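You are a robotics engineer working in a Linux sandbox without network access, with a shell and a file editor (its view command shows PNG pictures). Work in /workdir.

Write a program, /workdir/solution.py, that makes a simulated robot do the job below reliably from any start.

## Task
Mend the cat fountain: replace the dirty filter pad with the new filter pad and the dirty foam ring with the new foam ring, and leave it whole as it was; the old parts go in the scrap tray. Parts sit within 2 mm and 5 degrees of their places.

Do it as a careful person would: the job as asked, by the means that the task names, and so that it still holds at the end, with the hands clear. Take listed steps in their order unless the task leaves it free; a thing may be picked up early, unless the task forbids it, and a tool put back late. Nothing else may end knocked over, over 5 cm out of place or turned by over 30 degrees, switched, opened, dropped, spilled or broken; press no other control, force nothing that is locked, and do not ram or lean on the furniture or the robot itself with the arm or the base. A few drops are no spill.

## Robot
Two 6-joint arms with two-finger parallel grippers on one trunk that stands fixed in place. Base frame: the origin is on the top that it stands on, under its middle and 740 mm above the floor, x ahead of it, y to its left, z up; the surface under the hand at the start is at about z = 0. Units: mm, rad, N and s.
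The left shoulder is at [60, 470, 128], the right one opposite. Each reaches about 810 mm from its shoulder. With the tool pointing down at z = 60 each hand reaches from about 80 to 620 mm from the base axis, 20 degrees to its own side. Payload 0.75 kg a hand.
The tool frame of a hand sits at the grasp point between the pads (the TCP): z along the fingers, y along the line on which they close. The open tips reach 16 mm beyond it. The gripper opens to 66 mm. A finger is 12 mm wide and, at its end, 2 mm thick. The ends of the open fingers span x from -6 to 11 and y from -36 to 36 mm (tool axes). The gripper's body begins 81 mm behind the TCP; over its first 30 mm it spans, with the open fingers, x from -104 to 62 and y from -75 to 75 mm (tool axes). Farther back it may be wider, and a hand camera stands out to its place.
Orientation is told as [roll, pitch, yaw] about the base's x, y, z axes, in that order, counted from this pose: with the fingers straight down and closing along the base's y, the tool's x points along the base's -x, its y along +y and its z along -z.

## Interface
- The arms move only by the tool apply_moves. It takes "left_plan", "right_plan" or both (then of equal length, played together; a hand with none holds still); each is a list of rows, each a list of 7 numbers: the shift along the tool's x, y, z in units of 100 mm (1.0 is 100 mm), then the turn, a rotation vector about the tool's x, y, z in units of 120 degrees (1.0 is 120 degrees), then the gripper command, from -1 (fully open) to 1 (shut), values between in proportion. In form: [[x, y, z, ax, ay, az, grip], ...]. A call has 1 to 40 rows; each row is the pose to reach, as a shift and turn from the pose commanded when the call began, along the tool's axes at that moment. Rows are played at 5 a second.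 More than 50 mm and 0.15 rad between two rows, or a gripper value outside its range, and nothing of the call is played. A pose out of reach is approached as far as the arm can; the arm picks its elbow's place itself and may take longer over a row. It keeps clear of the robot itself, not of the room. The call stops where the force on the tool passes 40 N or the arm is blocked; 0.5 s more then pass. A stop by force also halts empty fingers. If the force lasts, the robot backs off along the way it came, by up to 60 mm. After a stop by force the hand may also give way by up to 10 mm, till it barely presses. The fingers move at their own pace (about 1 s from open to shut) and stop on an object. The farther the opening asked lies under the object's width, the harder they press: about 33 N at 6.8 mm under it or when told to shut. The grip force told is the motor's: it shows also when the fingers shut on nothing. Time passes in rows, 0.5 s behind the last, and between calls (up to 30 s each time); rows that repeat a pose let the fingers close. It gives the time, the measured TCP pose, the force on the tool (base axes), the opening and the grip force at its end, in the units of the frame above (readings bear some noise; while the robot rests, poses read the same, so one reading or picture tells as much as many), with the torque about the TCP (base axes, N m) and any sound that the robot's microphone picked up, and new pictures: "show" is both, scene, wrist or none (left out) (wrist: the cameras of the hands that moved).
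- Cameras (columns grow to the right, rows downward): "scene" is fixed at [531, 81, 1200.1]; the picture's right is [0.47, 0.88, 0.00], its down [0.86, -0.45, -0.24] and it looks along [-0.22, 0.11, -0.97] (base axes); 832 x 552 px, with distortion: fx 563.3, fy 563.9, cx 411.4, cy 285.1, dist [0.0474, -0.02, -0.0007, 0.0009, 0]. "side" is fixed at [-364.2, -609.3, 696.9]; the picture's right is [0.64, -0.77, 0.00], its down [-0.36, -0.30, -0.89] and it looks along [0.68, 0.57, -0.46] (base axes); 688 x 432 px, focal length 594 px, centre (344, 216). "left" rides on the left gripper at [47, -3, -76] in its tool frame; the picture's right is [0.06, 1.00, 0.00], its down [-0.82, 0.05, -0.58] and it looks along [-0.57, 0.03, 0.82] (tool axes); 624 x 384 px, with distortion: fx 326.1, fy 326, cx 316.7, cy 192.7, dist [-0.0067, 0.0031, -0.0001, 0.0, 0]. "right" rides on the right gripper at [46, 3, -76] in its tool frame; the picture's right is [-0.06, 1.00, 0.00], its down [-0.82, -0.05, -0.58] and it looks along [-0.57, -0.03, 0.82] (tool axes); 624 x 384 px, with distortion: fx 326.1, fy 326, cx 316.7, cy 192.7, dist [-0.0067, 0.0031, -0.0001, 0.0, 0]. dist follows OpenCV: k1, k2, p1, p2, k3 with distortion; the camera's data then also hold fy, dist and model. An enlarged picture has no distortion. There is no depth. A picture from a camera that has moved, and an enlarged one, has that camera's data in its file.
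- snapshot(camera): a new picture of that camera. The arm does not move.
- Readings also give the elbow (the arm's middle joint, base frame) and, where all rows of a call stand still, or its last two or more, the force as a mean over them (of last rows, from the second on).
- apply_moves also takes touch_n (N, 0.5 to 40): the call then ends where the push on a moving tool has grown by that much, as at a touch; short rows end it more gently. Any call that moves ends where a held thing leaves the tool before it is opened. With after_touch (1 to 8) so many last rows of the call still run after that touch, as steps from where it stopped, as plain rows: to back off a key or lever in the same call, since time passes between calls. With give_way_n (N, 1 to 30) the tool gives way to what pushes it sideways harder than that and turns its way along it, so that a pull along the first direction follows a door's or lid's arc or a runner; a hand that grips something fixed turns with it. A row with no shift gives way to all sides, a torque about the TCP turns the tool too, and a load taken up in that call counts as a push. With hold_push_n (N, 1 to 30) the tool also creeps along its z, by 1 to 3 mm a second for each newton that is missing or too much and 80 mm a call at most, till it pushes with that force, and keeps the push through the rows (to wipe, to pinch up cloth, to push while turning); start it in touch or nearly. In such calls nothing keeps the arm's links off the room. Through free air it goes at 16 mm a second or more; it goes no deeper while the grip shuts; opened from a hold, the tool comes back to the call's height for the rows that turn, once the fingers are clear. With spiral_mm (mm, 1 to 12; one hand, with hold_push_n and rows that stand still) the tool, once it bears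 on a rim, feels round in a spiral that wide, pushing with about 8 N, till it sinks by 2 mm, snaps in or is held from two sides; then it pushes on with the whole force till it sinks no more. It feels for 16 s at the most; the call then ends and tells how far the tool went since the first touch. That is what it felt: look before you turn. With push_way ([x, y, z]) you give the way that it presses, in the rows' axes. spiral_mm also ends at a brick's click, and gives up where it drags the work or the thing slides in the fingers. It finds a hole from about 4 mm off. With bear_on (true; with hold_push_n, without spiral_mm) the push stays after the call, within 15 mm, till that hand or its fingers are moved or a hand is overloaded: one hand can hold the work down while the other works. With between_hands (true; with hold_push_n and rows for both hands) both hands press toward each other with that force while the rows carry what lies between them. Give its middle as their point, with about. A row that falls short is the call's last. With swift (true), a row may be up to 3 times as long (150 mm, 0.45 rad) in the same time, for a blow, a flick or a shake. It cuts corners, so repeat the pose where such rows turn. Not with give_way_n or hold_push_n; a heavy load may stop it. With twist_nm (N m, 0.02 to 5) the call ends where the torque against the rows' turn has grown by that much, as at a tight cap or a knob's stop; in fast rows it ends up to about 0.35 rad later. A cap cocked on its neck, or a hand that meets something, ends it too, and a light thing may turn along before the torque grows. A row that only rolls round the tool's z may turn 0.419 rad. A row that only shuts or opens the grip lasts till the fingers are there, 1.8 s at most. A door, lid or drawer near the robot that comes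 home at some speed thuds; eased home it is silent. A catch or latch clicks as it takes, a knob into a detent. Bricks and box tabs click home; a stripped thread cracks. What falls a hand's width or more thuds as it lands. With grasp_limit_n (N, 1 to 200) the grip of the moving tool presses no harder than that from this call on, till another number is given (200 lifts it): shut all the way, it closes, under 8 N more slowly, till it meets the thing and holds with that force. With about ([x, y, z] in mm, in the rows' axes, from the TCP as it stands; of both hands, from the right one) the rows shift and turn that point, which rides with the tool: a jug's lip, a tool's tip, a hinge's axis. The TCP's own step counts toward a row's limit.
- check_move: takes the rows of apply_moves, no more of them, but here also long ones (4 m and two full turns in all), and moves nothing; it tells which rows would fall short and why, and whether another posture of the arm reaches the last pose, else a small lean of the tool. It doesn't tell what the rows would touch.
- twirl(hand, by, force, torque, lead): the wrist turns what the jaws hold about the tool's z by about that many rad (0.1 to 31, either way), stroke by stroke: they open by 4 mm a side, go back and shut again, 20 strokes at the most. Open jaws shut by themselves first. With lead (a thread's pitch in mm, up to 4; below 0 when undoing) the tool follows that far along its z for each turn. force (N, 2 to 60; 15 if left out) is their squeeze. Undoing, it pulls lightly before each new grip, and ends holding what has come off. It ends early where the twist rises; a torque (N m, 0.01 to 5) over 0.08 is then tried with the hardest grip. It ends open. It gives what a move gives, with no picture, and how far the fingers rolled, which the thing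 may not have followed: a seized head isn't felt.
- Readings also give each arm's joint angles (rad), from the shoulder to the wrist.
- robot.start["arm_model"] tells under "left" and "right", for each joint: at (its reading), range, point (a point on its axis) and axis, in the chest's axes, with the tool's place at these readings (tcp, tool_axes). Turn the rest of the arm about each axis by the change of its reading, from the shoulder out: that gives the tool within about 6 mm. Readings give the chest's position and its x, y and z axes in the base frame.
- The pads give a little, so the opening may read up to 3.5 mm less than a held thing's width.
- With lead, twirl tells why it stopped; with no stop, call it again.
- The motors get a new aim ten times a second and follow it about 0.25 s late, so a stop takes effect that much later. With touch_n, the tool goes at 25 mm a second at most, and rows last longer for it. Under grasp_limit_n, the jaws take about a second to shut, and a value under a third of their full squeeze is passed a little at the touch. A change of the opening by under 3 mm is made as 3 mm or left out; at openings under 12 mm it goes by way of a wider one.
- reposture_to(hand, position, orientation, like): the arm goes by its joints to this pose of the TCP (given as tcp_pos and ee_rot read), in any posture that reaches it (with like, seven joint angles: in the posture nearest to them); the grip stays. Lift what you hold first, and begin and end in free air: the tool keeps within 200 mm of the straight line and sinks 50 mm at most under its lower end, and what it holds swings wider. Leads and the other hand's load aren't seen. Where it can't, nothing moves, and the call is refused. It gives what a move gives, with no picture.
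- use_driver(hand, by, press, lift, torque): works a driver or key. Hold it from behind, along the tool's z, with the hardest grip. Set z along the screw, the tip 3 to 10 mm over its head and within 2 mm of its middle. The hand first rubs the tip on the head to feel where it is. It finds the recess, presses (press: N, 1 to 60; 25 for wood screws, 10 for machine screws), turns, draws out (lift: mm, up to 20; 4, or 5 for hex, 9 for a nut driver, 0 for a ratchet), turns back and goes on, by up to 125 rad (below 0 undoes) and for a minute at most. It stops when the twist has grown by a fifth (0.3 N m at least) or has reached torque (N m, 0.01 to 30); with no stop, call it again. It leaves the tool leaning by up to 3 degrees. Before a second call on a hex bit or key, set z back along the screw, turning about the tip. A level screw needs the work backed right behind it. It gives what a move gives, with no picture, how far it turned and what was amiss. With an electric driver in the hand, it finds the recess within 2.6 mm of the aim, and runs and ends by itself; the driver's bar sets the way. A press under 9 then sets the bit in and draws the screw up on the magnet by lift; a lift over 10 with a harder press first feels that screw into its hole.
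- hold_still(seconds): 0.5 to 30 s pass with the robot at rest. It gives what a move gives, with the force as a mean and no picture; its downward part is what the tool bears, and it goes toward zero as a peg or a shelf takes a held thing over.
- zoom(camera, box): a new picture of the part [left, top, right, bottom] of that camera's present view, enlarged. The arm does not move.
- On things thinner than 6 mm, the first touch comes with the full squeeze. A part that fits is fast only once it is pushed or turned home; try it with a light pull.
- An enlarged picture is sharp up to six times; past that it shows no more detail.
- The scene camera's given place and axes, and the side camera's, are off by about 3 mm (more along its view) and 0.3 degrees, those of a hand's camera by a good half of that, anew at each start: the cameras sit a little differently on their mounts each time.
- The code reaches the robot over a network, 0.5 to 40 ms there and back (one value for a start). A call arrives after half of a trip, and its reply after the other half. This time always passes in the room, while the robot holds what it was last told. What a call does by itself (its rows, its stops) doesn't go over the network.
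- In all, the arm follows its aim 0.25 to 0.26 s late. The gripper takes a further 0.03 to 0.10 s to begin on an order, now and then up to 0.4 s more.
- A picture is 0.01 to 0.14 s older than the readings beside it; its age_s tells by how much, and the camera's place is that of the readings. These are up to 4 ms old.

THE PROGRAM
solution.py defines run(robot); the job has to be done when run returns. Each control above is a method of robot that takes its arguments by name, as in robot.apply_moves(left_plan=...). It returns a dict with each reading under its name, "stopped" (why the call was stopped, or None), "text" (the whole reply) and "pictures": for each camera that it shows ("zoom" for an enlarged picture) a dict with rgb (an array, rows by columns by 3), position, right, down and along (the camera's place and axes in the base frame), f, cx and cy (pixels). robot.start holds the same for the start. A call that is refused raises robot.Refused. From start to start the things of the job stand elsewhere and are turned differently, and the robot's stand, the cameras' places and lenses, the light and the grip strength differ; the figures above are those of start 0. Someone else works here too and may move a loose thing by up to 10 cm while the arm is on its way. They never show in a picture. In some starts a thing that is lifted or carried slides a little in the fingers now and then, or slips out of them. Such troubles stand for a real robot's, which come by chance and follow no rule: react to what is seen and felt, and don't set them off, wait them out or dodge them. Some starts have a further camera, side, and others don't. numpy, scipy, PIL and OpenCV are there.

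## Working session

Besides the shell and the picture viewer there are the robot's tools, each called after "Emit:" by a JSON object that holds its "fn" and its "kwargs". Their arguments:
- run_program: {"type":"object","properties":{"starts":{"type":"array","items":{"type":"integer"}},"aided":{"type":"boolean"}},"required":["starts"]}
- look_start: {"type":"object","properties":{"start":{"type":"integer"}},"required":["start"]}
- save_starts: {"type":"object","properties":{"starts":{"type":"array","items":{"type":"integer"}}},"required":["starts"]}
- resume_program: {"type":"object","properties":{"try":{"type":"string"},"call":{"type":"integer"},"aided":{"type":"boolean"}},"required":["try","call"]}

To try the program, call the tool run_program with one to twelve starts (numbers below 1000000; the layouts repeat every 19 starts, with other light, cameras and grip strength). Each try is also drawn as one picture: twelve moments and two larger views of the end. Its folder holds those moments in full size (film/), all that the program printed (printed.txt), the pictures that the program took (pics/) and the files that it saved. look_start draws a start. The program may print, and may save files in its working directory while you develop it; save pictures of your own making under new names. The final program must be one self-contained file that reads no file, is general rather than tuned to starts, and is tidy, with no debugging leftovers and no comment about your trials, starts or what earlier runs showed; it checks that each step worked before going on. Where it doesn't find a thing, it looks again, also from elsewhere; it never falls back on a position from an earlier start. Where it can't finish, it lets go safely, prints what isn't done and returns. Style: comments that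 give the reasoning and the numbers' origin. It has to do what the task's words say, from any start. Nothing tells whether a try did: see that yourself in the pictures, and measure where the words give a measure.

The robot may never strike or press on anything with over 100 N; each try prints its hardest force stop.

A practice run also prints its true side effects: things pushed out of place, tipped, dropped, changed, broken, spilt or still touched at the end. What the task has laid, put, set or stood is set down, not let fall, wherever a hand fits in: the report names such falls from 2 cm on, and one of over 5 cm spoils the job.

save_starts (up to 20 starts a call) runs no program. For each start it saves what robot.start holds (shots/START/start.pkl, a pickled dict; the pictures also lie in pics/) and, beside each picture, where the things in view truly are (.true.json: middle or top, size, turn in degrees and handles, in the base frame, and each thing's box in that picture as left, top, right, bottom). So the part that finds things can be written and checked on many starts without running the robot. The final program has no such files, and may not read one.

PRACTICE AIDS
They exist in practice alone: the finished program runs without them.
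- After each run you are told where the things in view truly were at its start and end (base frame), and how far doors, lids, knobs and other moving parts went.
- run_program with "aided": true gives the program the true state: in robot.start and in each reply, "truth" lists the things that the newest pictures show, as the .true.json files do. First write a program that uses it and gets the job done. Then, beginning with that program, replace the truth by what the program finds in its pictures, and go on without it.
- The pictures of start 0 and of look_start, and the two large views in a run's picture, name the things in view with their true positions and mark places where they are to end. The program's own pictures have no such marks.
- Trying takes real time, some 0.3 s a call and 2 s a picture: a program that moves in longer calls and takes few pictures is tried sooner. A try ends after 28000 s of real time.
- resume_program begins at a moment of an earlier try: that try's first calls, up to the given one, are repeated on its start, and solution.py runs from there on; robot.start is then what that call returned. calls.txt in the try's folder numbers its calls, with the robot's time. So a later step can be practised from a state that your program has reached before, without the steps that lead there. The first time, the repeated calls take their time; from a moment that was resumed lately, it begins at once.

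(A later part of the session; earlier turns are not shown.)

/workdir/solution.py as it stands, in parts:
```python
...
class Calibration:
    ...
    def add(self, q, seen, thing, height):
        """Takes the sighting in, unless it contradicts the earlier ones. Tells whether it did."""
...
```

```bash
cd /workdir && sed -n 1,300p src/60_job.py
```

```text
# ---------------------------------------------------------------- the job

GAZE = np.array([-0.42, 0.0, 0.907])    # in tool axes: a line of sight of the hand's camera that misses the fingers
TWISTS = np.arange(-90, 91, 10) * DEG   # of the hand against the arm's own plane
SPARE = 22.0                            # the fingers open by this much more than a part's width
LOOSE = 60.0                            # higher than any loose part, wherever someone may have put it
REACH = 600.0                           # from the shoulder, with the fingers down and room to go up


class Job:
    def __init__(self, robot):
        self.link = Link(robot)
        self.arms = self.left, self.right = Arm(self.link, "left"), Arm(self.link, "right")
        self.world = World(self.link, [arm.shoulder for arm in self.arms])
        self.table = self.world.table

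    # ------------------------------------------------------------ moving through free air

    def routes(self, arm, goal):
        """Ways round the shoulder to the goal, 20 mm over all that stands there and no higher than that takes."""
        start, skin = arm.pose(), arm.skin(arm.reading("width"))
        for margin, pull in itertools.product((15, 5), (0, 60, 120, -60)):
            heights = np.maximum(self.world.heights(margin), LOOSE - 20)
            way = arm.arc(start, goal, pull)
            length = sum(way_length(way(t), way(t + 0.125)) for t in np.arange(8) / 8)
            poses = [way(t) for t in np.linspace(0, 1, int(length / 10) + 2)]
            z = np.array([pose.p[2] + max(0, 20 - self.table.clearance(pose.carry(skin), heights)) for pose in poses])
            steps = np.arange(len(z))
            z = (z - 6 * np.abs(steps - steps[:, None])).max(1)                                 # gentle ramps
            z = np.minimum(np.maximum.accumulate(z), np.maximum.accumulate(z[::-1])[::-1])      # and one hump
            poses = [pose.raised(height - pose.p[2]) for pose, height in zip(poses, z)]
            if all(arm.reaches(pose) for pose in poses[3:]):
                yield poses + [goal]

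    def travel(self, arm, goals, depth=0.0):
        """Goes to the first of these goals that it can get to and then go down from by depth. Gives its number."""
        arm.take_command(arm.aim)
        for number, goal in enumerate(goals):
            # The commands lead the hand by up to 12 mm, so that much more has to be allowed.
            lowest = goal.raised(-depth - 12).moved(-5 * heading(arm.bearing(goal.p)))
            for route in self.routes(arm, goal) if arm.reaches(goal) and arm.reaches(goal.raised(-depth)) else ():
                if arm.can_follow(route[-2:0:-max(4, len(route) // 20)][::-1] + [goal, lowest]):
                    arm.along(route, stride=25)
                    if way_length(arm.pose(), goal) > 20:
                        arm.take_command(arm.joints())
                        raise Setback(f"the {arm.side} arm did not get there")
                    return number
        raise NoWay(f"the {arm.side} arm has no way there")

    def high_pose(self, arm, bearing):
        return Pose(arm.shoulder * [1, 1, 0] + 250 * heading(bearing) + 320 * UP, hand_axes(bearing))

    def rest(self, arm):
        """High up and out to its own side, where it hides little from the scene camera. From a tight corner, the hand
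        first draws straight back."""
        goal = self.high_pose(arm, 45 * DEG if arm is self.left else 0)
        back = self.high_pose(arm, arm.bearing(arm.pose().p))
        if way_length(arm.pose(), goal) > 60 and self.travel(arm, [goal, back]):
            self.travel(arm, [goal])

    def viewpoints(self, arm, point, distance, twist=0.0, lean=0.0):
        """Free poses with this point before the hand's camera, beginning with those nearest to the wished one."""
        heights, skin = self.world.heights(10), arm.skin(FULL_OPENING)
        changes = itertools.product((0, 30, 60, 100), (0, 15, -15, 30, -30, 45), (0, 40, -40))
        for farther, more_lean, more_twist in sorted(changes, key=lambda change: np.abs(change) @ [1, 2, 1]):
            axes = hand_axes(arm.bearing(point) + twist + more_twist * DEG, lean + more_lean * DEG)
            pose = Pose(point - axes @ (arm.mount.p + (distance + farther) * GAZE), axes)
            if self.table.clearance(pose.carry(skin), heights) > 25:
                yield pose

    # ------------------------------------------------------------ finding things

    def survey(self, arm):
        """Pictures from the hand, high over its side of the table."""
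        for bearing in (1 if arm is self.left else -1) * np.array([70, 25, -20, -55]) * DEG:
            with contextlib.suppress(NoWay):
                self.travel(arm, [self.high_pose(arm, bearing)])
            view = arm.look()
            self.table.take_in(view)
            yield view
        self.rest(arm)

    def views(self):
        """All the table: from the scene camera with the arms out of its way, and then from the hands."""
        for arm in self.arms:
            self.rest(arm)
        yield self.world.scene()
        for arm in self.arms:
            yield from self.survey(arm)

    def find(self, thing):
        return any(self.world.discover(view, thing) for view in self.views())

    def locate(self, arm, thing, twist=0.0, lean=0.0):
        """Goes to see the thing from the hand, and gives that picture. Someone may have moved it."""
        world = self.world
        whole = world.bowl if thing in world.stack else thing
        for attempt, more in enumerate((0, 0, 30, -30)):
            shown = world.top() if whole is world.bowl else thing
            point = shown.pose.at(shown.shape.height / 2)
            if whole is world.bowl:
                point[2] = np.clip(point[2], 70, 110)
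            self.travel(arm, self.viewpoints(arm, point, 130 + 1.1 * whole.shape.radius, twist + more * DEG, lean))
            view = arm.look()
            if world.sight(arm, thing, 20, view):
                return view
            if attempt == 0 and not world.discover(view, whole):
                self.find(whole)
        if thing in world.parts:
            world.lose(thing, thing.pose)
        raise Setback(f"the {thing.name} is not to be seen")

    def review(self):
        """Before the hand goes down on a place that it cannot see: is everything still where it was?"""
        scene = self.world.scene()
        for thing in list(self.world.missing(scene)):
            old = thing.pose
            if self.world.discover(scene, thing) or self.find(thing):
                thing.blends_in = apart(thing.pose.p, old.p) < 8
            elif thing in self.world.parts:
                self.world.lose(thing, old)
            raise Setback(f"the {thing.name} does not show in its place")

    def sites(self, part):
        """Where a fallen part may lie, as (middle, radius): where something new shows on the table, or else on the
        fountain or in the tray, below where it was lost."""
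        lost, tried = part.lost_at.p, []
        for view in self.views():
            for site in sorted(self.table.strangers(view, self.world.things()), key=lambda site: apart(site, lost))[:3]:
                if apart(site, lost) < 400 and all(apart(site, other) > 50 for other in tried):
                    tried.append(site)
                    yield site, 30 + 0.7 * part.shape.radius
            if view.joints is None:
                yield lost, 130

    def trace(self, part):
        """Finds a fallen part. Each site is looked at from three sides."""
        for site, radius in self.sites(part):
            far = apart(site, self.left.shoulder) > REACH and len(self.right.calibration.records) > 2
            arm, views = self.right if far else self.left, []
            self.rest(self.other(arm))
            arm.set_fingers(FULL_OPENING)
            for twist in (0, 60 * DEG, -60 * DEG):
                with contextlib.suppress(NoWay):
                    self.travel(arm, self.viewpoints(arm, np.r_[site[:2], 30], 150 + radius, twist))
                    views.append(arm.look())
            if len(views) > 1 and self.world.trace(views, part, site, radius):
                return
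        raise DeadEnd(f"the {part.name} fell and is nowhere to be seen")

    def calibrate(self, arm, thing, views):
        for twist, lean in views:
            self.locate(arm, thing, twist * DEG, lean * DEG)

    def prepare(self):
        world, left = self.world, self.left
        for arm in self.arms:
            arm.find_fingers()
            self.rest(arm)
        scene = world.scene()
        for thing in (world.bowl, world.tray, world.new_pad, world.new_ring):
            if not (thing.pose or world.discover(scene, thing) or self.find(thing)):
                raise DeadEnd(f"the {thing.name} is nowhere to be seen")
        self.calibrate(left, world.bowl, [(0, 0), (45, 15), (-45, 15), (0, -10)])
        for part in (world.new_ring, world.new_pad):
            self.calibrate(left, part, [(-40, 15), (40, 0)])
        list(self.survey(left))

    # ------------------------------------------------------------ gripping

    def other(self, arm):
        return self.right if arm is self.left else self.left

    def lower(self, arm, goal, up=UP):
        """Straight down to the goal, in steps that are short at first and at the end, where something may be met.
        Gives the height at which the hand was held up, or 0."""
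        top = height = max((arm.pose().p - goal.p) @ up, 1)
        pushes = []
        while height > 0:
            height = max(height - np.clip(min((top - height) / 2, height - 2), 4, 15), 0)
            arm.line(goal.moved(height * up), stride=6, trust=0.3 if height > 3 else 0)
            lag, push = (arm.pose().p - goal.p) @ up - height, arm.reading("force") @ up
            # Friction alone leaves the hand up to 3 mm high; a thing in the way adds 1.3 to 3 N for each mm.
            if lag > 6 or (lag > 3.5 and push > np.median(pushes or [5]) + 5):
                return height + lag
            pushes.append(push)
        return 0.0

    def grips(self, arm, part, onward):
        """The (yaw, lean) at which the hand can take the part, the best first: at the part's own lean, with room and
        with little twist. onward gives the cost of going on with a grip. In the fountain, the part's own lean is the
        one that has room."""
        threaded, upright = part in self.world.stack, part.pose.tilt < 30 * DEG
        maps = [self.world.heights(margin, but=part) for margin in (0, 5, 20)]
        skin, bearing, costs = arm.skin(part.width + SPARE), arm.bearing(part.pose.p), {}
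        leans = {part.lean} | (set() if threaded else set(np.arange(-60, 61, 10) * DEG))
        for twist, lean in itertools.product(TWISTS if upright else np.arange(-150, 151, 10) * DEG, leans):
            if part.notches and upright:
                twist += wrap(part.pose.yaw - bearing - twist, part.notches)
            grasp = part.grasp(bearing + twist, lean)
            grip, points = grasp.inverse() * part.pose, grasp.carry(skin)
            body = points[skin[:, 2] < -20]
            rooms = [np.inf if threaded else self.table.clearance(body, heights) for heights in maps]
            if points[:, 2].min() > 1 and rooms[0] > 3 and grasp.tilt > 118 * DEG and arm.reaches(grasp):
                # A twist by 1 rad costs 1. Anything is better than a near miss, and a twist better than a new grip.
                crowding = np.clip(1 - np.array(rooms[1:]) / 15, 0, 1) @ [30, 2]
                slant = 0 if part.on_its_head() else math.pi - grasp.tilt
                askew = 12 * (lean != part.lean) * upright + 6 * (lean_of(grip) ** 2 + slant ** 2)
                costs[bearing + twist, lean] = twist ** 2 + crowding + askew + 20 * grasp.R[2, 1] ** 2 + onward(grip)
        return sorted(costs, key=costs.get)[:60]

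    def pick(self, arm, part, onward=lambda grip: 0):
        world = self.world
        self.locate(arm, part)
        threaded = part in world.stack
        if threaded and part.home_yaw is None:
            part.home_yaw = part.pose.yaw
        part.pinch, part.width = part.foot_hold if part.on_its_head() else part.hold
        arm.set_fingers(part.width + SPARE)
        # The fingertips, 8 mm below the pinch, come in 20 mm over the top of the part or the tube.
        top = max(part.pose.carry(part.shape.skin)[:, 2].max(), TUBE_TOP if threaded else 0)
        hover = max(top + 28 - part.pose.at(part.pinch)[2], 35)
        grips = self.grips(arm, part, onward)
        grip = grips[self.travel(arm, [part.grasp(*grip).raised(hover) for grip in grips], hover)]
        # The fingers have 11 mm to spare a side: they come along the part's axis if that stands askew.
        up = part.pose.R[:, 2] if part.pose.tilt < 40 * DEG else UP
        for height in (hover, 35) if hover > 60 else (hover,):
            if height < hover and self.lower(arm, part.grasp(*grip).moved(height * up), up):
                raise Setback(f"something is in the way to the {part.name}")
            if not world.sight(arm, part):
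                raise Setback(f"the {part.name} is no longer there")
            arm.settle(part.grasp(*grip).moved(height * up))
        if self.lower(arm, part.grasp(*grip), up) > 4:
            raise Setback(f"the fingers did not get down beside the {part.name}")
        if part in (world.dome, world.cage) and not part.notches:
            self.turn_to_flats(arm, part, *grip)
        if not part.empty < arm.set_fingers(0, part.force) < part.width + 4:
            arm.set_fingers(part.width + SPARE)
            part.touched()
            raise Setback(f"the fingers did not close on the {part.name}")
        self.lift(arm, part, grip[0])

    def turn_to_flats(self, arm, part, yaw, lean):
        """The collars of the dome and the cage are slightly eight-sided. Gripped off their flats they spin in the
        fingers, and no mark would show it. The width, which varies by 2 mm, tells where the flats are."""
        turns, widths = np.array([-15, 0, 15]) * DEG, []
        for angle in turns:
            arm.line(part.grasp(yaw + angle, lean))
            widths.append(arm.set_fingers(0, part.force))
            arm.set_fingers(part.width + SPARE)
        yaw += np.angle(-np.dot(widths, np.exp(8j * turns))) / 8
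        part.pose = part.pose.spun(yaw - part.pose.yaw)
        part.home_yaw, part.notches = part.pose.yaw, 45 * DEG
        arm.line(part.grasp(yaw, lean))

    def lift(self, arm, part, yaw):
        """Takes the gripped part off the table or off the tube."""
        world = self.world
        if part.shape is RING:
            part.pose = part.pose.spun(yaw - part.pose.yaw)         # so that it is squeezed along its y axis
        grip = arm.pose().inverse() * part.pose
        arm.grip = grip.moved([0, -grip.at(part.pinch)[1], 0])      # closing brings it to the middle
        lifted = part.pose.raised(25)
        if part in world.stack:
            lifted = standing(world.bowl.pose.p, TUBE_TOP + 15, part.pose.yaw)
            world.stack.remove(part)
            world.bowl.touched()
        arm.held, part.pose = part, None
        part.touched()
        arm.line(lifted * arm.grip.inverse(), stride=8, trust=0)
        self.check_grip(arm)

    def check_grip(self, arm):
        """Measures how the part lies in the fingers. It may have slid, swung about the line between them, or gone."""
        part, view, tool = arm.held, arm.look(), arm.pose()
        shape, width = part.shape, arm.reading("width")
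        if shape is RING:
            shape = Squeezed(RING, min(1, (width + 1.2) / part.width))      # the pads give by 1.2 mm
        model, best = Model([(shape, Pose())]), Sighting(None)
        for swing in np.array([0, 8, -8, 18, -18, 30, -30, 45, -45] if width > part.empty else []) * DEG:
            guess = tool * Pose(PINCH, turn_y(swing)) * arm.grip.moved(-PINCH)
            seen = search(view, model, guess, spread(2, 2, 2.9, 5), 8, depths=(0, 4), tries=2)
            best = max(best, seen, key=lambda one: one.merit)
            if best.share > 0.75:
                break
        if is_found(best):
            arm.grip = tool.inverse() * best.pose
        elif arm.set_fingers(0, part.force) < part.empty:       # only fingers that shut on nothing open in the air
            arm.set_fingers(part.width + SPARE)
            arm.held = None
            self.world.lose(part, tool * arm.grip)
            raise Setback(f"the {part.name} has slipped out")

    def let_go(self, arm, place, rise):
        part = arm.held
        arm.set_fingers(part.width + SPARE)
        arm.held, part.pose = None, place
        arm.line(arm.pose().raised(rise), stride=10)
```

```bash
cd /workdir && sed -n 300,600p src/60_job.py; cat build.sh
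```

```text
        arm.line(arm.pose().raised(rise), stride=10)

    def fetch(self, arm, part, onward=lambda grip: 0):
        """Gets the part into this hand. What lies too far or too awkwardly for it, the other one puts down between
        them."""
        other = self.other(arm)
        if arm.held is part:
            return
        if other.held is not part and part not in self.world.stack:
            reach = REACH if self.world.stands(part) else 0
            if apart(part.pose.p, arm.shoulder) > max(reach, apart(part.pose.p, other.shoulder)):
                self.take_over(other, part)
                self.pick(other, part)
        if other.held is part:
            self.put_down(other, self.free_points(part, np.maximum(*(self.table.distances(either.shoulder)
                                                                     for either in self.arms))))
        self.take_over(arm, part)
        self.pick(arm, part, onward)

    def take_over(self, arm, part):
        """One arm works at a time. The right one is calibrated when it is first needed, and measures the tray."""
        self.rest(self.other(arm))
        if len(arm.calibration.records) < 4:
            self.calibrate(arm, part, [(0, 0), (-45, 15), (30, 15)])
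        if arm is self.right and not arm.has_measured(self.world.tray):
            self.locate(arm, self.world.tray)

    # ------------------------------------------------------------ putting down

    def places(self, arm, points, margin):
        """The held part standing at these points, turned so that the hand has room and twists least. After a fall it
        may be held so askew that it has to be tipped to keep the hand off the table. It then rights itself, or, if it
        was found on its head, topples onto its side; 12 mm of air let the hand turn it far enough for that."""
        heights, skin = self.world.heights(margin), arm.skin(arm.held.width + SPARE)
        body = skin[skin[:, 2] < -20]
        for tip in range(0, 120, 5):
            lying = Pose(R=turn(arm.grip.R[1] * math.copysign(tip * DEG, lean_of(arm.grip))))
            lying = lying.raised(12 * (tip > 45) - lying.carry(arm.held.shape.skin)[:, 2].min())
            tool = lying * arm.grip.inverse()
            if tool.carry(body)[:, 2].min() > 13:
                break
        hand_yaw = Pose(R=tool.R @ TOOL_DOWN).yaw
        for point in points:
            turned = (standing(point, point[2], arm.bearing(point) + twist - hand_yaw)
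                      for twist in sorted(TWISTS, key=abs))
            free = (place * lying for place in turned if arm.reaches((place * tool).raised(LOOSE))
                    and self.table.clearance((place * tool).carry(body), heights) > 12)
            yield from itertools.islice(free, 1)

    def put_down(self, arm, points, margin=20):
        """Stands the held part at the first of these points that the hand can serve, and sees where it stands."""
        part, places = arm.held, list(itertools.islice(self.places(arm, points, margin), 30))
        place = places[self.travel(arm, [place.raised(LOOSE) * arm.grip.inverse() for place in places], LOOSE)]
        self.review()
        self.check_grip(arm)
        if self.lower(arm, place.raised(-2) * arm.grip.inverse()) > 10:
            if self.world.in_tray(place.p):
                self.world.tray.touched()       # it is not where it was taken to be
            else:
                self.table.block(place.p)
            raise Setback(f"something is in the way of the {part.name}")
        self.let_go(arm, standing(place.p, self.world.level(part, place.p), place.yaw), 45)
        if place.tilt > 45 * DEG:
            self.world.lose(part, place)
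            raise Setback(f"the {part.name} has toppled onto its side")
        if not self.world.sight(arm, part):
            self.locate(arm, part)

    def free_points(self, part, costs):
        """Points on the table with room for the part, the cheapest first by this map of costs."""
        gap = self.table.room(self.world.things()) - part.shape.radius
        # A ring, or a part that will lie on its side, is taken up again by a leaning hand, whose body needs room too.
        wanted = 110 if part.lean or (part.pinch, part.width) != part.hold else 45
        costs = np.where(gap > 10, costs + 3 * np.maximum(0, wanted - gap), np.inf).ravel()
        return [self.table.points.reshape(-1, 3)[cell] for cell in np.argsort(costs)[:1500:5] if costs[cell] < np.inf]

    def set_aside(self, arm):
        self.put_down(arm, self.free_points(arm.held, self.table.distances(arm.pose().p)))

    def park(self, part):
        """Near the fountain and at an easy reach, but not where the arms pass things to each other."""
        arm, table = self.left, self.table
        if not self.world.stands(part):
            self.fetch(arm, part)
            costs = (0.2 * table.distances(self.world.bowl.pose.p)
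                     + 2 * np.maximum(0, np.abs(table.distances(arm.shoulder) - 360) - 100)
                     + 3 * np.maximum(0, 90 + part.shape.radius - table.points[..., 1]))
            self.put_down(arm, self.free_points(part, costs))
        if not self.world.stands(part):
            raise Setback(f"the {part.name} does not stand")

    def tray_points(self, part):
        """The pad goes to the tray's right end, which leaves the left one, within the left arm's reach, to the ring."""
        world, tray = self.world, self.world.tray.pose
        if part is world.old_pad:
            spots = itertools.product((-40, -20, 0, 20, 40), (0,))
        else:
            spots = itertools.product((70, 82, -70, -82), (0, 20, -20, 40, -40))
        points = [tray.carry([math.copysign(1, tray.R[1, 0]) * along, across, TRAY_FLOOR]) for along, across in spots]
        return [point for point in points if all(apart(point, other.pose.p) > part.shape.radius + other.shape.radius + 6
                                                 for other in world.parts if other.pose)]

    def scrap(self, part):
        left, right, world = self.left, self.right, self.world
        if part in world.stack:
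            self.fetch(left, part)
        if left.held is part is world.old_ring and right.has_measured(world.tray):
            with contextlib.suppress(NoWay):
                self.put_down(left, self.tray_points(part), 5)
        if right.held and not right.has_measured(world.tray):
            self.set_aside(right)           # to see the tray with an empty hand
        if not world.is_scrapped(part):
            self.fetch(right, part)
            self.put_down(right, self.tray_points(part), 5)
        if not world.is_scrapped(part):
            raise Setback(f"the {part.name} is not inside the tray")

    # ------------------------------------------------------------ putting together

    def seat_for(self, part, grip):
        """The part's pose in the fountain, and the hand's twist there. A part goes back turned as it was; a new pad
        as the old one was, as far as its spokes tell; a new ring has no marks, so the hand chooses."""
        world = self.world
        centre = world.bowl.pose.p
        twist_at_zero = Pose(R=grip.R.T @ TOOL_DOWN).yaw - self.left.bearing(centre)
        home_yaw = (world.old_pad if part is world.new_pad else part).home_yaw
        if part is world.new_ring or home_yaw is None:
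            twist = 0.0
        elif part is world.new_pad:
            twist = wrap(home_yaw + twist_at_zero, part.shape.period)
        else:
            twist = wrap(home_yaw + twist_at_zero)
        return standing(centre, part.seat, twist - twist_at_zero), twist

    def install(self, part):
        arm, world = self.left, self.world
        if part in world.stack:
            self.inspect(part)
        if not world.sits(part):
            if arm.held and not (arm.has_measured(world.bowl) and part.goes_in(arm.grip)):
                self.park(part)             # to see the fountain with an empty hand, or to take a better grip
            if not arm.has_measured(world.bowl) and part not in world.stack:
                self.rest(self.right)
                self.locate(arm, world.bowl)
            self.fetch(arm, part, lambda grip: self.seat_for(part, grip)[1] ** 2)
            self.thread(part)
            self.inspect(part)
        if not world.sits(part):
            raise Setback(f"the {part.name} does not sit in its place")

    def inspect(self, part):
        views = [self.locate(self.left, part, twist * DEG) for twist in (55, -55)]
        self.world.gauge(self.left, part, views)

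    def thread(self, part):
        """Lowers the held part over the tube, down to its seat."""
        arm, world = self.left, self.world
        hover = TUBE_TOP + 12 - part.seat
        if part.goes_in(arm.grip):
            world.bowl.touched()            # whatever goes wrong from here on, the fountain is measured anew
            self.travel(arm, [self.seat_for(part, arm.grip)[0].raised(hover) * arm.grip.inverse()], hover)
            self.review()
            self.check_grip(arm)
        if not part.goes_in(arm.grip):
            raise Setback(f"the {part.name} lies badly in the fingers")
        seat = self.seat_for(part, arm.grip)[0]
        tool = seat * arm.grip.inverse()
        # The hand drifts by a millimetre or two as it goes down, so it is set right before each close fit.
        for gate in part.gates:
            if self.lower(arm, tool.raised(gate + 5 - part.seat)):
                raise Setback(f"the {part.name} jams on the tube")
            arm.settle(tool.raised(gate + 5 - part.seat), arm.grip.p)
        # Foam drags on the ring and the cage, so they are pushed home. The others are let go just over their seats,
        # as leaning on the stack can make the light pad skip sideways.
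        gap = -2 if part in (world.new_ring, world.cage) else 1.3
        self.lower(arm, tool.raised(gap))
        self.check_grip(arm)
        foot = arm.pose().carry(arm.grip.p)
        if foot[2] > part.seat + gap + 6:
            raise Setback(f"the {part.name} jams above its seat")
        if part in (world.holder, world.new_pad) and apart(foot, seat.p) < 4:       # their play adds up to over 2 mm
            arm.settle(seat.raised(gap) * arm.grip.inverse(), arm.grip.p)
        world.stack.append(part)
        self.let_go(arm, seat, max(TUBE_TOP + 28 - part.seat - part.pinch, 45))

    # ------------------------------------------------------------ when something goes wrong

    def rise(self, arm):
        """Straight up, until the hand and what it holds are over all that is near."""
        skin, heights, pose = arm.skin(arm.reading("width")), self.world.heights(5), arm.pose()
        height = min(20 - self.table.clearance(pose.carry(skin), np.maximum(heights, LOOSE - 20)), 160)
        if height > 3:
            arm.line(pose.raised(height), stride=8, trust=0)

    def recover(self, reason):
        """Gets the hands into free air and finds what has fallen."""
        for arm in self.arms:
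            if arm.held:
                self.check_grip(arm)        # fingers that have lost their part may have shut on the tube
            self.rise(arm)
            if arm.held:
                self.check_grip(arm)        # a part that was jammed may have stayed behind
            if isinstance(reason, NoWay):
                self.rest(arm)
        for part in self.world.parts:
            if part.lost_at is not None and part.pose is None:
                self.trace(part)
            part.lost_at = None

    def insist(self, step, *arguments):
        """Each step begins by seeing how things stand, so after a setback it is simply begun again."""
        reason = None
        for _ in range(10):
            try:
                if reason:
                    self.recover(reason)
                return step(*arguments)
            except Setback as setback:
                reason = setback
        raise DeadEnd(reason)

    # ------------------------------------------------------------ the whole

    def check_tray(self, part):
        """With the arms at rest, the scene camera has to show the part inside the tray."""
        for arm in self.arms:
            self.rest(arm)
        self.review()
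        close = self.world.close_up(self.world.scene(), part.pose.p, part.shape.radius) if part.pose else None
        if close and not is_found(search(close, self.world.model(part), part.pose, spread(8, 3, 3), 15, spins=3)):
            self.take_over(self.right, part)
            self.locate(self.right, part)
        self.scrap(part)

    def withdraw(self, arm):
        """Empties the hand and takes it away. With no way to a free spot, the part is set on whatever lies below."""
        if arm.held:
            with contextlib.suppress(NoWay):
                self.set_aside(arm)
        if arm.held:
            self.lower(arm, arm.pose().raised(-arm.pose().carry(arm.skin(FULL_OPENING))[:, 2].min()))
            self.let_go(arm, arm.pose() * arm.grip, LOOSE)
        self.rest(arm)

    def mend(self):
        world = self.world
        self.table.take_in(self.link.first_picture("scene"))
        self.insist(self.prepare)
        for part in world.stack[::-1]:
            self.insist(self.scrap if part.dirty else self.park, part)
        for part in world.mended:
            self.insist(self.install, part)
        for part in (world.old_pad, world.old_ring):
            self.insist(self.check_tray, part)

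    def undone(self):
        world = self.world
        return ([f"the {part.name} is not in the scrap tray" for part in (world.old_pad, world.old_ring)
                 if not world.is_scrapped(part)]
                + [f"the {part.name} is not in the fountain" for part in world.mended
                   if not (part.pose and world.sits(part))])


def run(robot):
    job = Job(robot)
    try:
        job.mend()
    except DeadEnd as reason:
        print(f"Cannot finish: {reason}.")
    for arm in job.arms:
        with contextlib.suppress(DeadEnd):
            job.insist(job.withdraw, arm)
    undone = job.undone()
    print("Not done: " + "; ".join(undone) + "." if undone else "The fountain is mended.")
#!/bin/sh
# build.sh [final | experiment-file]
cd /workdir
if [ "$1" = final ]; then cat src/*.py > solution.py; else cat src/*.py dev/hooks.py $1 > solution.py; fi
python3 -c "import ast;ast.parse(open('solution.py').read())"; wc -l solution.py
```

```bash
cd /workdir && ./build.sh final && python3 - <<'E'
import ast,re,collections
src=open('solution.py').read()
t=ast.parse(src)
names=set()
for n in ast.walk(t):
    if isinstance(n,(ast.FunctionDef,ast.ClassDef)): names.add(n.name)
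    if isinstance(n,ast.Assign):
        for x in ast.walk(n):
            if isinstance(x,ast.Name) and isinstance(x.ctx,ast.Store): names.add(x.id)
            if isinstance(x,ast.Attribute) and isinstance(x.ctx,ast.Store): names.add(x.attr)
    if isinstance(n,ast.arg): names.add(n.arg)
cnt=collections.Counter(re.findall(r'\w+',src))
print([n for n in names if cnt[n]<2])
print(max(map(len,src.splitlines())))
for w in ('truth','open(','trial','start 0','TODO','debug','print('):
    print(w,[i+1 for i,l in enumerate(src.splitlines()) if w in l])
E
python3 -m pyflakes solution.py 2>&1 | head; md5sum solution.py
```

```text
2033 solution.py
['__mul__']
120
truth []
open( []
trial []
start 0 []
TODO []
debug []
print( [2028, 2033]
python3.13: No module named pyflakes
d3aa630f48c939049ed0bd2ba5c94cf5  solution.py
```

Emit:
{"fn": "run_program", "kwargs": {"starts": [700001,700002,700003,700004,700005,700006,700007,700008,700009,700010,700011,700012], "aided": false}}

```text
start 700001: the program ran to its end; ended at 1086 s after 813 calls; force stops 0; side effects: none; picture: runs/058_start700001/film.png
truly, at the start (base frame, mm): cat fountain bowl middle [329.0, 155.0, 69.0], turned -123.0 degrees; foam ring middle [228.0, 360.0, 13.0], turned -32.0 degrees; filter pad middle [340.0, 510.0, 11.0], turned 77.0 degrees; steel dome middle [329.0, 155.0, 98.0], turned -123.0 degrees; flower spout middle [329.0, 155.0, 139.0], turned -123.0 degrees; scrap tray top [440.0, -120.0, 4.0], turned -90.0 degrees; leaflet middle [604.0, 230.0, 133.0], turned -90.0 degrees
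truly, at the end (base frame, mm): cat fountain bowl middle [329.0, 155.0, 69.0], turned -123.0 degrees; foam ring middle [328.0, 155.0, 30.0], turned 27.0 degrees; filter pad middle [329.0, 156.0, 78.0], turned -3.0 degrees; steel dome middle [329.0, 155.0, 98.0], turned -123.0 degrees; flower spout middle [329.0, 155.0, 139.0], turned -123.0 degrees; dirty filter pad middle [442.0, -164.0, 15.0], turned 173.0 degrees; dirty foam ring middle [441.0, -56.0, 17.0], turned -128.0 degrees; scrap tray top [440.0, -120.0, 4.0], turned -90.0 degrees
The fountain is mended.

start 700002: the program ran to its end; ended at 1056 s after 777 calls; force stops 0; side effects: none; picture: runs/058_start700002/film.png
truly, at the start (base frame, mm): cat fountain bowl middle [168.0, 213.0, 69.0], turned -168.0 degrees; foam ring middle [321.0, 214.0, 13.0], turned 96.0 degrees; filter pad middle [283.0, 446.0, 11.0], turned -91.0 degrees; steel dome middle [168.0, 213.0, 98.0], turned -168.0 degrees; flower spout middle [168.0, 213.0, 139.0], turned -168.0 degrees; scrap tray top [390.0, -120.0, 4.0], turned -90.0 degrees; leaflet middle [554.0, 230.0, 133.0], turned -90.0 degrees
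truly, at the end (base frame, mm): cat fountain bowl middle [168.0, 213.0, 69.0], turned -168.0 degrees; foam ring middle [167.0, 214.0, 30.0], turned 158.0 degrees; filter pad middle [168.0, 213.0, 78.0], turned -168.0 degrees; steel dome middle [169.0, 213.0, 98.0], turned -167.0 degrees; flower spout middle [169.0, 213.0, 139.0], turned -168.0 degrees; dirty filter pad middle [390.0, -161.0, 15.0], turned 149.0 degrees; dirty foam ring middle [388.0, -51.0, 17.0], turned -159.0 degrees; scrap tray top [390.0, -120.0, 4.0], turned -90.0 degrees
The fountain is mended.

start 700003: the program ran to its end; ended at 1177 s after 857 calls; force stops 0; side effects: none; picture: runs/058_start700003/film.png
truly, at the start (base frame, mm): cat fountain bowl middle [249.0, 202.0, 69.0], turned -130.0 degrees; foam ring middle [427.0, 264.0, 13.0], turned -77.0 degrees; filter pad middle [362.0, 538.0, 11.0], turned -56.0 degrees; steel dome middle [249.0, 202.0, 98.0], turned -130.0 degrees; flower spout middle [249.0, 202.0, 139.0], turned -130.0 degrees; scrap tray top [440.0, -120.0, 4.0], turned -90.0 degrees; leaflet middle [597.0, 242.0, 133.0], turned -92.0 degrees
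truly, at the end (base frame, mm): cat fountain bowl middle [249.0, 202.0, 69.0], turned -130.0 degrees; foam ring middle [250.0, 202.0, 30.0], turned -69.0 degrees; filter pad middle [249.0, 201.0, 78.0], turned -130.0 degrees; steel dome middle [250.0, 201.0, 98.0], turned -133.0 degrees; flower spout middle [250.0, 201.0, 139.0], turned -130.0 degrees; dirty filter pad middle [442.0, -162.0, 15.0], turned 172.0 degrees; dirty foam ring middle [440.0, -52.0, 17.0], turned -129.0 degrees; scrap tray top [440.0, -120.0, 4.0], turned -90.0 degrees
The fountain is mended.

start 700004: the program ran to its end; ended at 1105 s after 814 calls; force stops 0; side effects: none; picture: runs/058_start700004/film.png
truly, at the start (base frame, mm): cat fountain bowl middle [228.0, 254.0, 69.0], turned -104.0 degrees; foam ring middle [393.0, 370.0, 13.0], turned 172.0 degrees; filter pad middle [403.0, 569.0, 11.0], turned 24.0 degrees; steel dome middle [228.0, 254.0, 98.0], turned -104.0 degrees; flower spout middle [228.0, 254.0, 139.0], turned -104.0 degrees; scrap tray top [440.0, -120.0, 4.0], turned -90.0 degrees; leaflet middle [604.0, 230.0, 133.0], turned -90.0 degrees
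truly, at the end (base frame, mm): cat fountain bowl middle [228.0, 254.0, 69.0], turned -104.0 degrees; foam ring middle [228.0, 255.0, 30.0], turned 157.0 degrees; filter pad middle [228.0, 254.0, 78.0], turned -44.0 degrees; steel dome middle [228.0, 254.0, 98.0], turned -105.0 degrees; flower spout middle [228.0, 254.0, 139.0], turned -104.0 degrees; dirty filter pad middle [440.0, -161.0, 15.0], turned -166.0 degrees; dirty foam ring middle [442.0, -48.0, 17.0], turned -105.0 degrees; scrap tray top [440.0, -120.0, 4.0], turned -90.0 degrees
The fountain is mended.

start 700005: the program ran to its end; ended at 1076 s after 779 calls; force stops 0; side effects: none; picture: runs/058_start700005/film.png
truly, at the start (base frame, mm): cat fountain bowl middle [319.0, 123.0, 69.0], turned -95.0 degrees; foam ring middle [400.0, 486.0, 13.0], turned 118.0 degrees; filter pad middle [224.0, 337.0, 11.0], turned -122.0 degrees; steel dome middle [319.0, 123.0, 98.0], turned -95.0 degrees; flower spout middle [319.0, 123.0, 139.0], turned -95.0 degrees; scrap tray top [440.0, -120.0, 4.0], turned -90.0 degrees; leaflet middle [582.0, 256.0, 133.0], turned -95.0 degrees
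truly, at the end (base frame, mm): cat fountain bowl middle [319.0, 123.0, 69.0], turned -95.0 degrees; foam ring middle [318.0, 122.0, 30.0], turned 61.0 degrees; filter pad middle [319.0, 123.0, 78.0], turned -155.0 degrees; steel dome middle [319.0, 123.0, 98.0], turned -95.0 degrees; flower spout middle [320.0, 123.0, 139.0], turned -94.0 degrees; dirty filter pad middle [440.0, -160.0, 15.0], turned -158.0 degrees; dirty foam ring middle [438.0, -55.0, 17.0], turned -96.0 degrees; scrap tray top [440.0, -120.0, 4.0], turned -90.0 degrees
The fountain is mended.

start 700006: the program ran to its end; ended at 1071 s after 765 calls; force stops 0; side effects: none; picture: runs/058_start700006/film.png
truly, at the start (base frame, mm): cat fountain bowl middle [197.0, 166.0, 69.0], turned -74.0 degrees; foam ring middle [367.0, 202.0, 13.0], turned -47.0 degrees; filter pad middle [362.0, 439.0, 11.0], turned -50.0 degrees; steel dome middle [197.0, 166.0, 98.0], turned -74.0 degrees; flower spout middle [197.0, 166.0, 139.0], turned -74.0 degrees; scrap tray top [440.0, -120.0, 4.0], turned -90.0 degrees
truly, at the end (base frame, mm): cat fountain bowl middle [197.0, 166.0, 69.0], turned -74.0 degrees; foam ring middle [196.0, 166.0, 30.0], turned 0.0 degrees; filter pad middle [197.0, 166.0, 78.0], turned -134.0 degrees; steel dome middle [197.0, 167.0, 98.0], turned -74.0 degrees; flower spout middle [197.0, 166.0, 139.0], turned -75.0 degrees; dirty filter pad middle [439.0, -160.0, 15.0], turned -126.0 degrees; dirty foam ring middle [436.0, -57.0, 17.0], turned -63.0 degrees; scrap tray top [440.0, -120.0, 4.0], turned -90.0 degrees
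The fountain is mended.

start 700007: the program ran to its end; ended at 1045 s after 775 calls; force stops 0; side effects: none; picture: runs/058_start700007/film.png
truly, at the start (base frame, mm): cat fountain bowl middle [363.0, 114.0, 69.0], turned -86.0 degrees; foam ring middle [202.0, 250.0, 13.0], turned -95.0 degrees; filter pad middle [241.0, 419.0, 11.0], turned 15.0 degrees; steel dome middle [363.0, 114.0, 98.0], turned -86.0 degrees; flower spout middle [363.0, 114.0, 139.0], turned -86.0 degrees; scrap tray top [440.0, -120.0, 4.0], turned -90.0 degrees; leaflet middle [586.0, 248.0, 133.0], turned -87.0 degrees; scrap tray middle [440.0, -120.0, 15.0], turned -90.0 degrees
truly, at the end (base frame, mm): cat fountain bowl middle [363.0, 114.0, 69.0], turned -86.0 degrees; foam ring middle [363.0, 113.0, 30.0], turned -90.0 degrees; filter pad middle [363.0, 114.0, 78.0], turned -26.0 degrees; steel dome middle [364.0, 113.0, 98.0], turned -89.0 degrees; flower spout middle [364.0, 114.0, 139.0], turned -86.0 degrees; dirty filter pad middle [439.0, -160.0, 15.0], turned -153.0 degrees; dirty foam ring middle [458.0, -56.0, 17.0], turned -89.0 degrees; scrap tray top [440.0, -120.0, 4.0], turned -90.0 degrees
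The fountain is mended.

start 700008: the program ran to its end; ended at 1061 s after 762 calls; force stops 0; side effects: none; picture: runs/058_start700008/film.png
truly, at the start (base frame, mm): cat fountain bowl middle [183.0, 144.0, 69.0], turned -117.0 degrees; foam ring middle [345.0, 196.0, 13.0], turned 13.0 degrees; filter pad middle [379.0, 436.0, 11.0], turned 136.0 degrees; steel dome middle [183.0, 144.0, 98.0], turned -117.0 degrees; flower spout middle [183.0, 144.0, 139.0], turned -117.0 degrees; scrap tray top [440.0, -120.0, 4.0], turned -90.0 degrees; leaflet middle [604.0, 230.0, 133.0], turned -90.0 degrees
truly, at the end (base frame, mm): cat fountain bowl middle [183.0, 144.0, 69.0], turned -117.0 degrees; foam ring middle [184.0, 143.0, 30.0], turned 36.0 degrees; filter pad middle [184.0, 144.0, 78.0], turned 63.0 degrees; steel dome middle [183.0, 143.0, 98.0], turned -118.0 degrees; flower spout middle [183.0, 144.0, 139.0], turned -117.0 degrees; dirty filter pad middle [440.0, -160.0, 15.0], turned -164.0 degrees; dirty foam ring middle [440.0, -49.0, 17.0], turned -101.0 degrees; scrap tray top [440.0, -120.0, 4.0], turned -90.0 degrees
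The fountain is mended.

start 700009: the program ran to its end; ended at 1229 s after 895 calls; force stops 0; side effects: none; picture: runs/058_start700009/film.png
truly, at the start (base frame, mm): cat fountain bowl middle [251.0, 158.0, 69.0], turned -73.0 degrees; foam ring middle [412.0, 284.0, 13.0], turned -31.0 degrees; filter pad middle [293.0, 468.0, 11.0], turned 32.0 degrees; steel dome middle [251.0, 158.0, 98.0], turned -73.0 degrees; flower spout middle [251.0, 158.0, 139.0], turned -73.0 degrees; scrap tray top [440.0, -120.0, 4.0], turned -90.0 degrees; leaflet middle [590.0, 307.0, 133.0], turned -86.0 degrees
truly, at the end (base frame, mm): cat fountain bowl middle [252.0, 158.0, 69.0], turned -73.0 degrees; foam ring middle [252.0, 158.0, 30.0], turned -18.0 degrees; filter pad middle [252.0, 156.0, 78.0], turned -14.0 degrees; steel dome middle [251.0, 157.0, 98.0], turned -75.0 degrees; flower spout middle [251.0, 157.0, 139.0], turned -73.0 degrees; dirty filter pad middle [439.0, -159.0, 15.0], turned -130.0 degrees; dirty foam ring middle [438.0, -54.0, 17.0], turned -69.0 degrees; scrap tray top [440.0, -120.0, 4.0], turned -90.0 degrees
The fountain is mended.

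start 700010: the program ran to its end; ended at 1101 s after 804 calls; force stops 0; side effects: none; picture: runs/058_start700010/film.png
truly, at the start (base frame, mm): cat fountain bowl middle [111.0, 142.0, 69.0], turned -90.0 degrees; foam ring middle [296.0, 122.0, 13.0], turned 169.0 degrees; filter pad middle [225.0, 388.0, 11.0], turned -109.0 degrees; steel dome middle [111.0, 142.0, 98.0], turned -90.0 degrees; flower spout middle [111.0, 142.0, 139.0], turned -90.0 degrees; scrap tray top [340.0, -120.0, 4.0], turned -90.0 degrees; leaflet middle [486.0, 259.0, 133.0], turned -91.0 degrees
truly, at the end (base frame, mm): cat fountain bowl middle [110.0, 142.0, 69.0], turned -90.0 degrees; foam ring middle [110.0, 143.0, 30.0], turned -156.0 degrees; filter pad middle [110.0, 142.0, 78.0], turned -149.0 degrees; steel dome middle [110.0, 142.0, 98.0], turned -89.0 degrees; flower spout middle [110.0, 142.0, 139.0], turned -89.0 degrees; dirty filter pad middle [340.0, -160.0, 15.0], turned -129.0 degrees; dirty foam ring middle [340.0, -51.0, 17.0], turned -70.0 degrees; scrap tray top [340.0, -120.0, 4.0], turned -90.0 degrees
The fountain is mended.

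start 700011: the program ran to its end; ended at 1041 s after 747 calls; force stops 0; side effects: none; picture: runs/058_start700011/film.png
truly, at the start (base frame, mm): cat fountain bowl middle [194.0, 215.0, 69.0], turned -79.0 degrees; foam ring middle [444.0, 179.0, 13.0], turned -128.0 degrees; filter pad middle [344.0, 414.0, 11.0], turned 89.0 degrees; steel dome middle [194.0, 215.0, 98.0], turned -79.0 degrees; flower spout middle [194.0, 215.0, 139.0], turned -79.0 degrees; scrap tray top [440.0, -120.0, 4.0], turned -90.0 degrees; leaflet middle [597.0, 257.0, 133.0], turned -90.0 degrees
truly, at the end (base frame, mm): cat fountain bowl middle [194.0, 215.0, 69.0], turned -79.0 degrees; foam ring middle [194.0, 215.0, 30.0], turned -151.0 degrees; filter pad middle [194.0, 215.0, 78.0], turned 41.0 degrees; steel dome middle [194.0, 215.0, 98.0], turned -80.0 degrees; flower spout middle [194.0, 215.0, 139.0], turned -78.0 degrees; dirty filter pad middle [445.0, -166.0, 15.0], turned -134.0 degrees; dirty foam ring middle [442.0, -49.0, 17.0], turned -69.0 degrees; scrap tray top [440.0, -120.0, 4.0], turned -90.0 degrees
The fountain is mended.

start 700012: the program ran to its end; ended at 1033 s after 773 calls; force stops 0; side effects: none; picture: runs/058_start700012/film.png
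truly, at the start (base frame, mm): cat fountain bowl middle [185.0, 95.0, 69.0], turned -90.0 degrees; foam ring middle [213.0, 261.0, 13.0], turned -168.0 degrees; filter pad middle [283.0, 533.0, 11.0], turned 51.0 degrees; steel dome middle [185.0, 95.0, 98.0], turned -90.0 degrees; flower spout middle [185.0, 95.0, 139.0], turned -90.0 degrees; scrap tray top [390.0, -120.0, 4.0], turned -90.0 degrees; leaflet middle [540.0, 243.0, 133.0], turned -91.0 degrees
truly, at the end (base frame, mm): cat fountain bowl middle [185.0, 95.0, 69.0], turned -90.0 degrees; foam ring middle [185.0, 94.0, 30.0], turned -146.0 degrees; filter pad middle [185.0, 95.0, 78.0], turned -31.0 degrees; steel dome middle [185.0, 94.0, 98.0], turned -91.0 degrees; flower spout middle [185.0, 95.0, 139.0], turned -91.0 degrees; dirty filter pad middle [389.0, -160.0, 15.0], turned -107.0 degrees; dirty foam ring middle [389.0, -55.0, 17.0], turned -77.0 degrees; scrap tray top [390.0, -120.0, 4.0], turned -90.0 degrees
The fountain is mended.
```

```bash
cd /workdir; ls runs/058_start700009 runs/058_start700009/film; for d in runs/058_*; do echo "== $d $(wc -l < $d/calls.txt)"; grep -i -E "stopped|left the tool|thud|refus" $d/calls.txt | cut -c1-200 | head -5; done; sed -n 1,8p runs/058_start700009/calls.txt | cut -c1-200; cat dev/centre.py | head -40
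```

```text
runs/058_start700009:
calls.txt
film
film.png
pics
printed.txt
solution.py

runs/058_start700009/film:
00_0s.png
01_69s.png
02_125s.png
03_234s.png
04_343s.png
05_559s.png
06_652s.png
07_836s.png
08_978s.png
09_1183s.png
10_1229s.png
11_1229s.png
== runs/058_start700001 813
== runs/058_start700002 777
== runs/058_start700003 857
== runs/058_start700004 814
== runs/058_start700005 779
== runs/058_start700006 765
== runs/058_start700007 775
== runs/058_start700008 762
== runs/058_start700009 895
== runs/058_start700010 804
== runs/058_start700011 747
== runs/058_start700012 773
1 0.1 s snapshot
2 1.0 s reposture_to
3 1.0 s check_move
4 4.9 s apply_moves
5 4.9 s snapshot
6 5.0 s snapshot
7 10.3 s zoom
8 11.1 s zoom
import re,sys,glob,numpy as np
np.set_printoptions(precision=1,suppress=True,floatmode='fixed',sign=' ')
for d in sorted(glob.glob(f'/workdir/runs/{sys.argv[1]}*')):
    out=[];place=None
    for l in open(d+'/log.txt'):
        m=re.search(r'add True.*place\[([^\]]+)\]',l)
        if m: place=np.array(m.group(1).split(),float)
        m=re.search(r'GAUGE.*\] <\[([^\]]+)\] tilt([0-9.]+)',l)
        if m:
            p=np.array(m.group(1).split(),float); out.append(f'{p[2]:.0f}:{p[:2]-place}')
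    print(d.split('/')[-1],*out)
```

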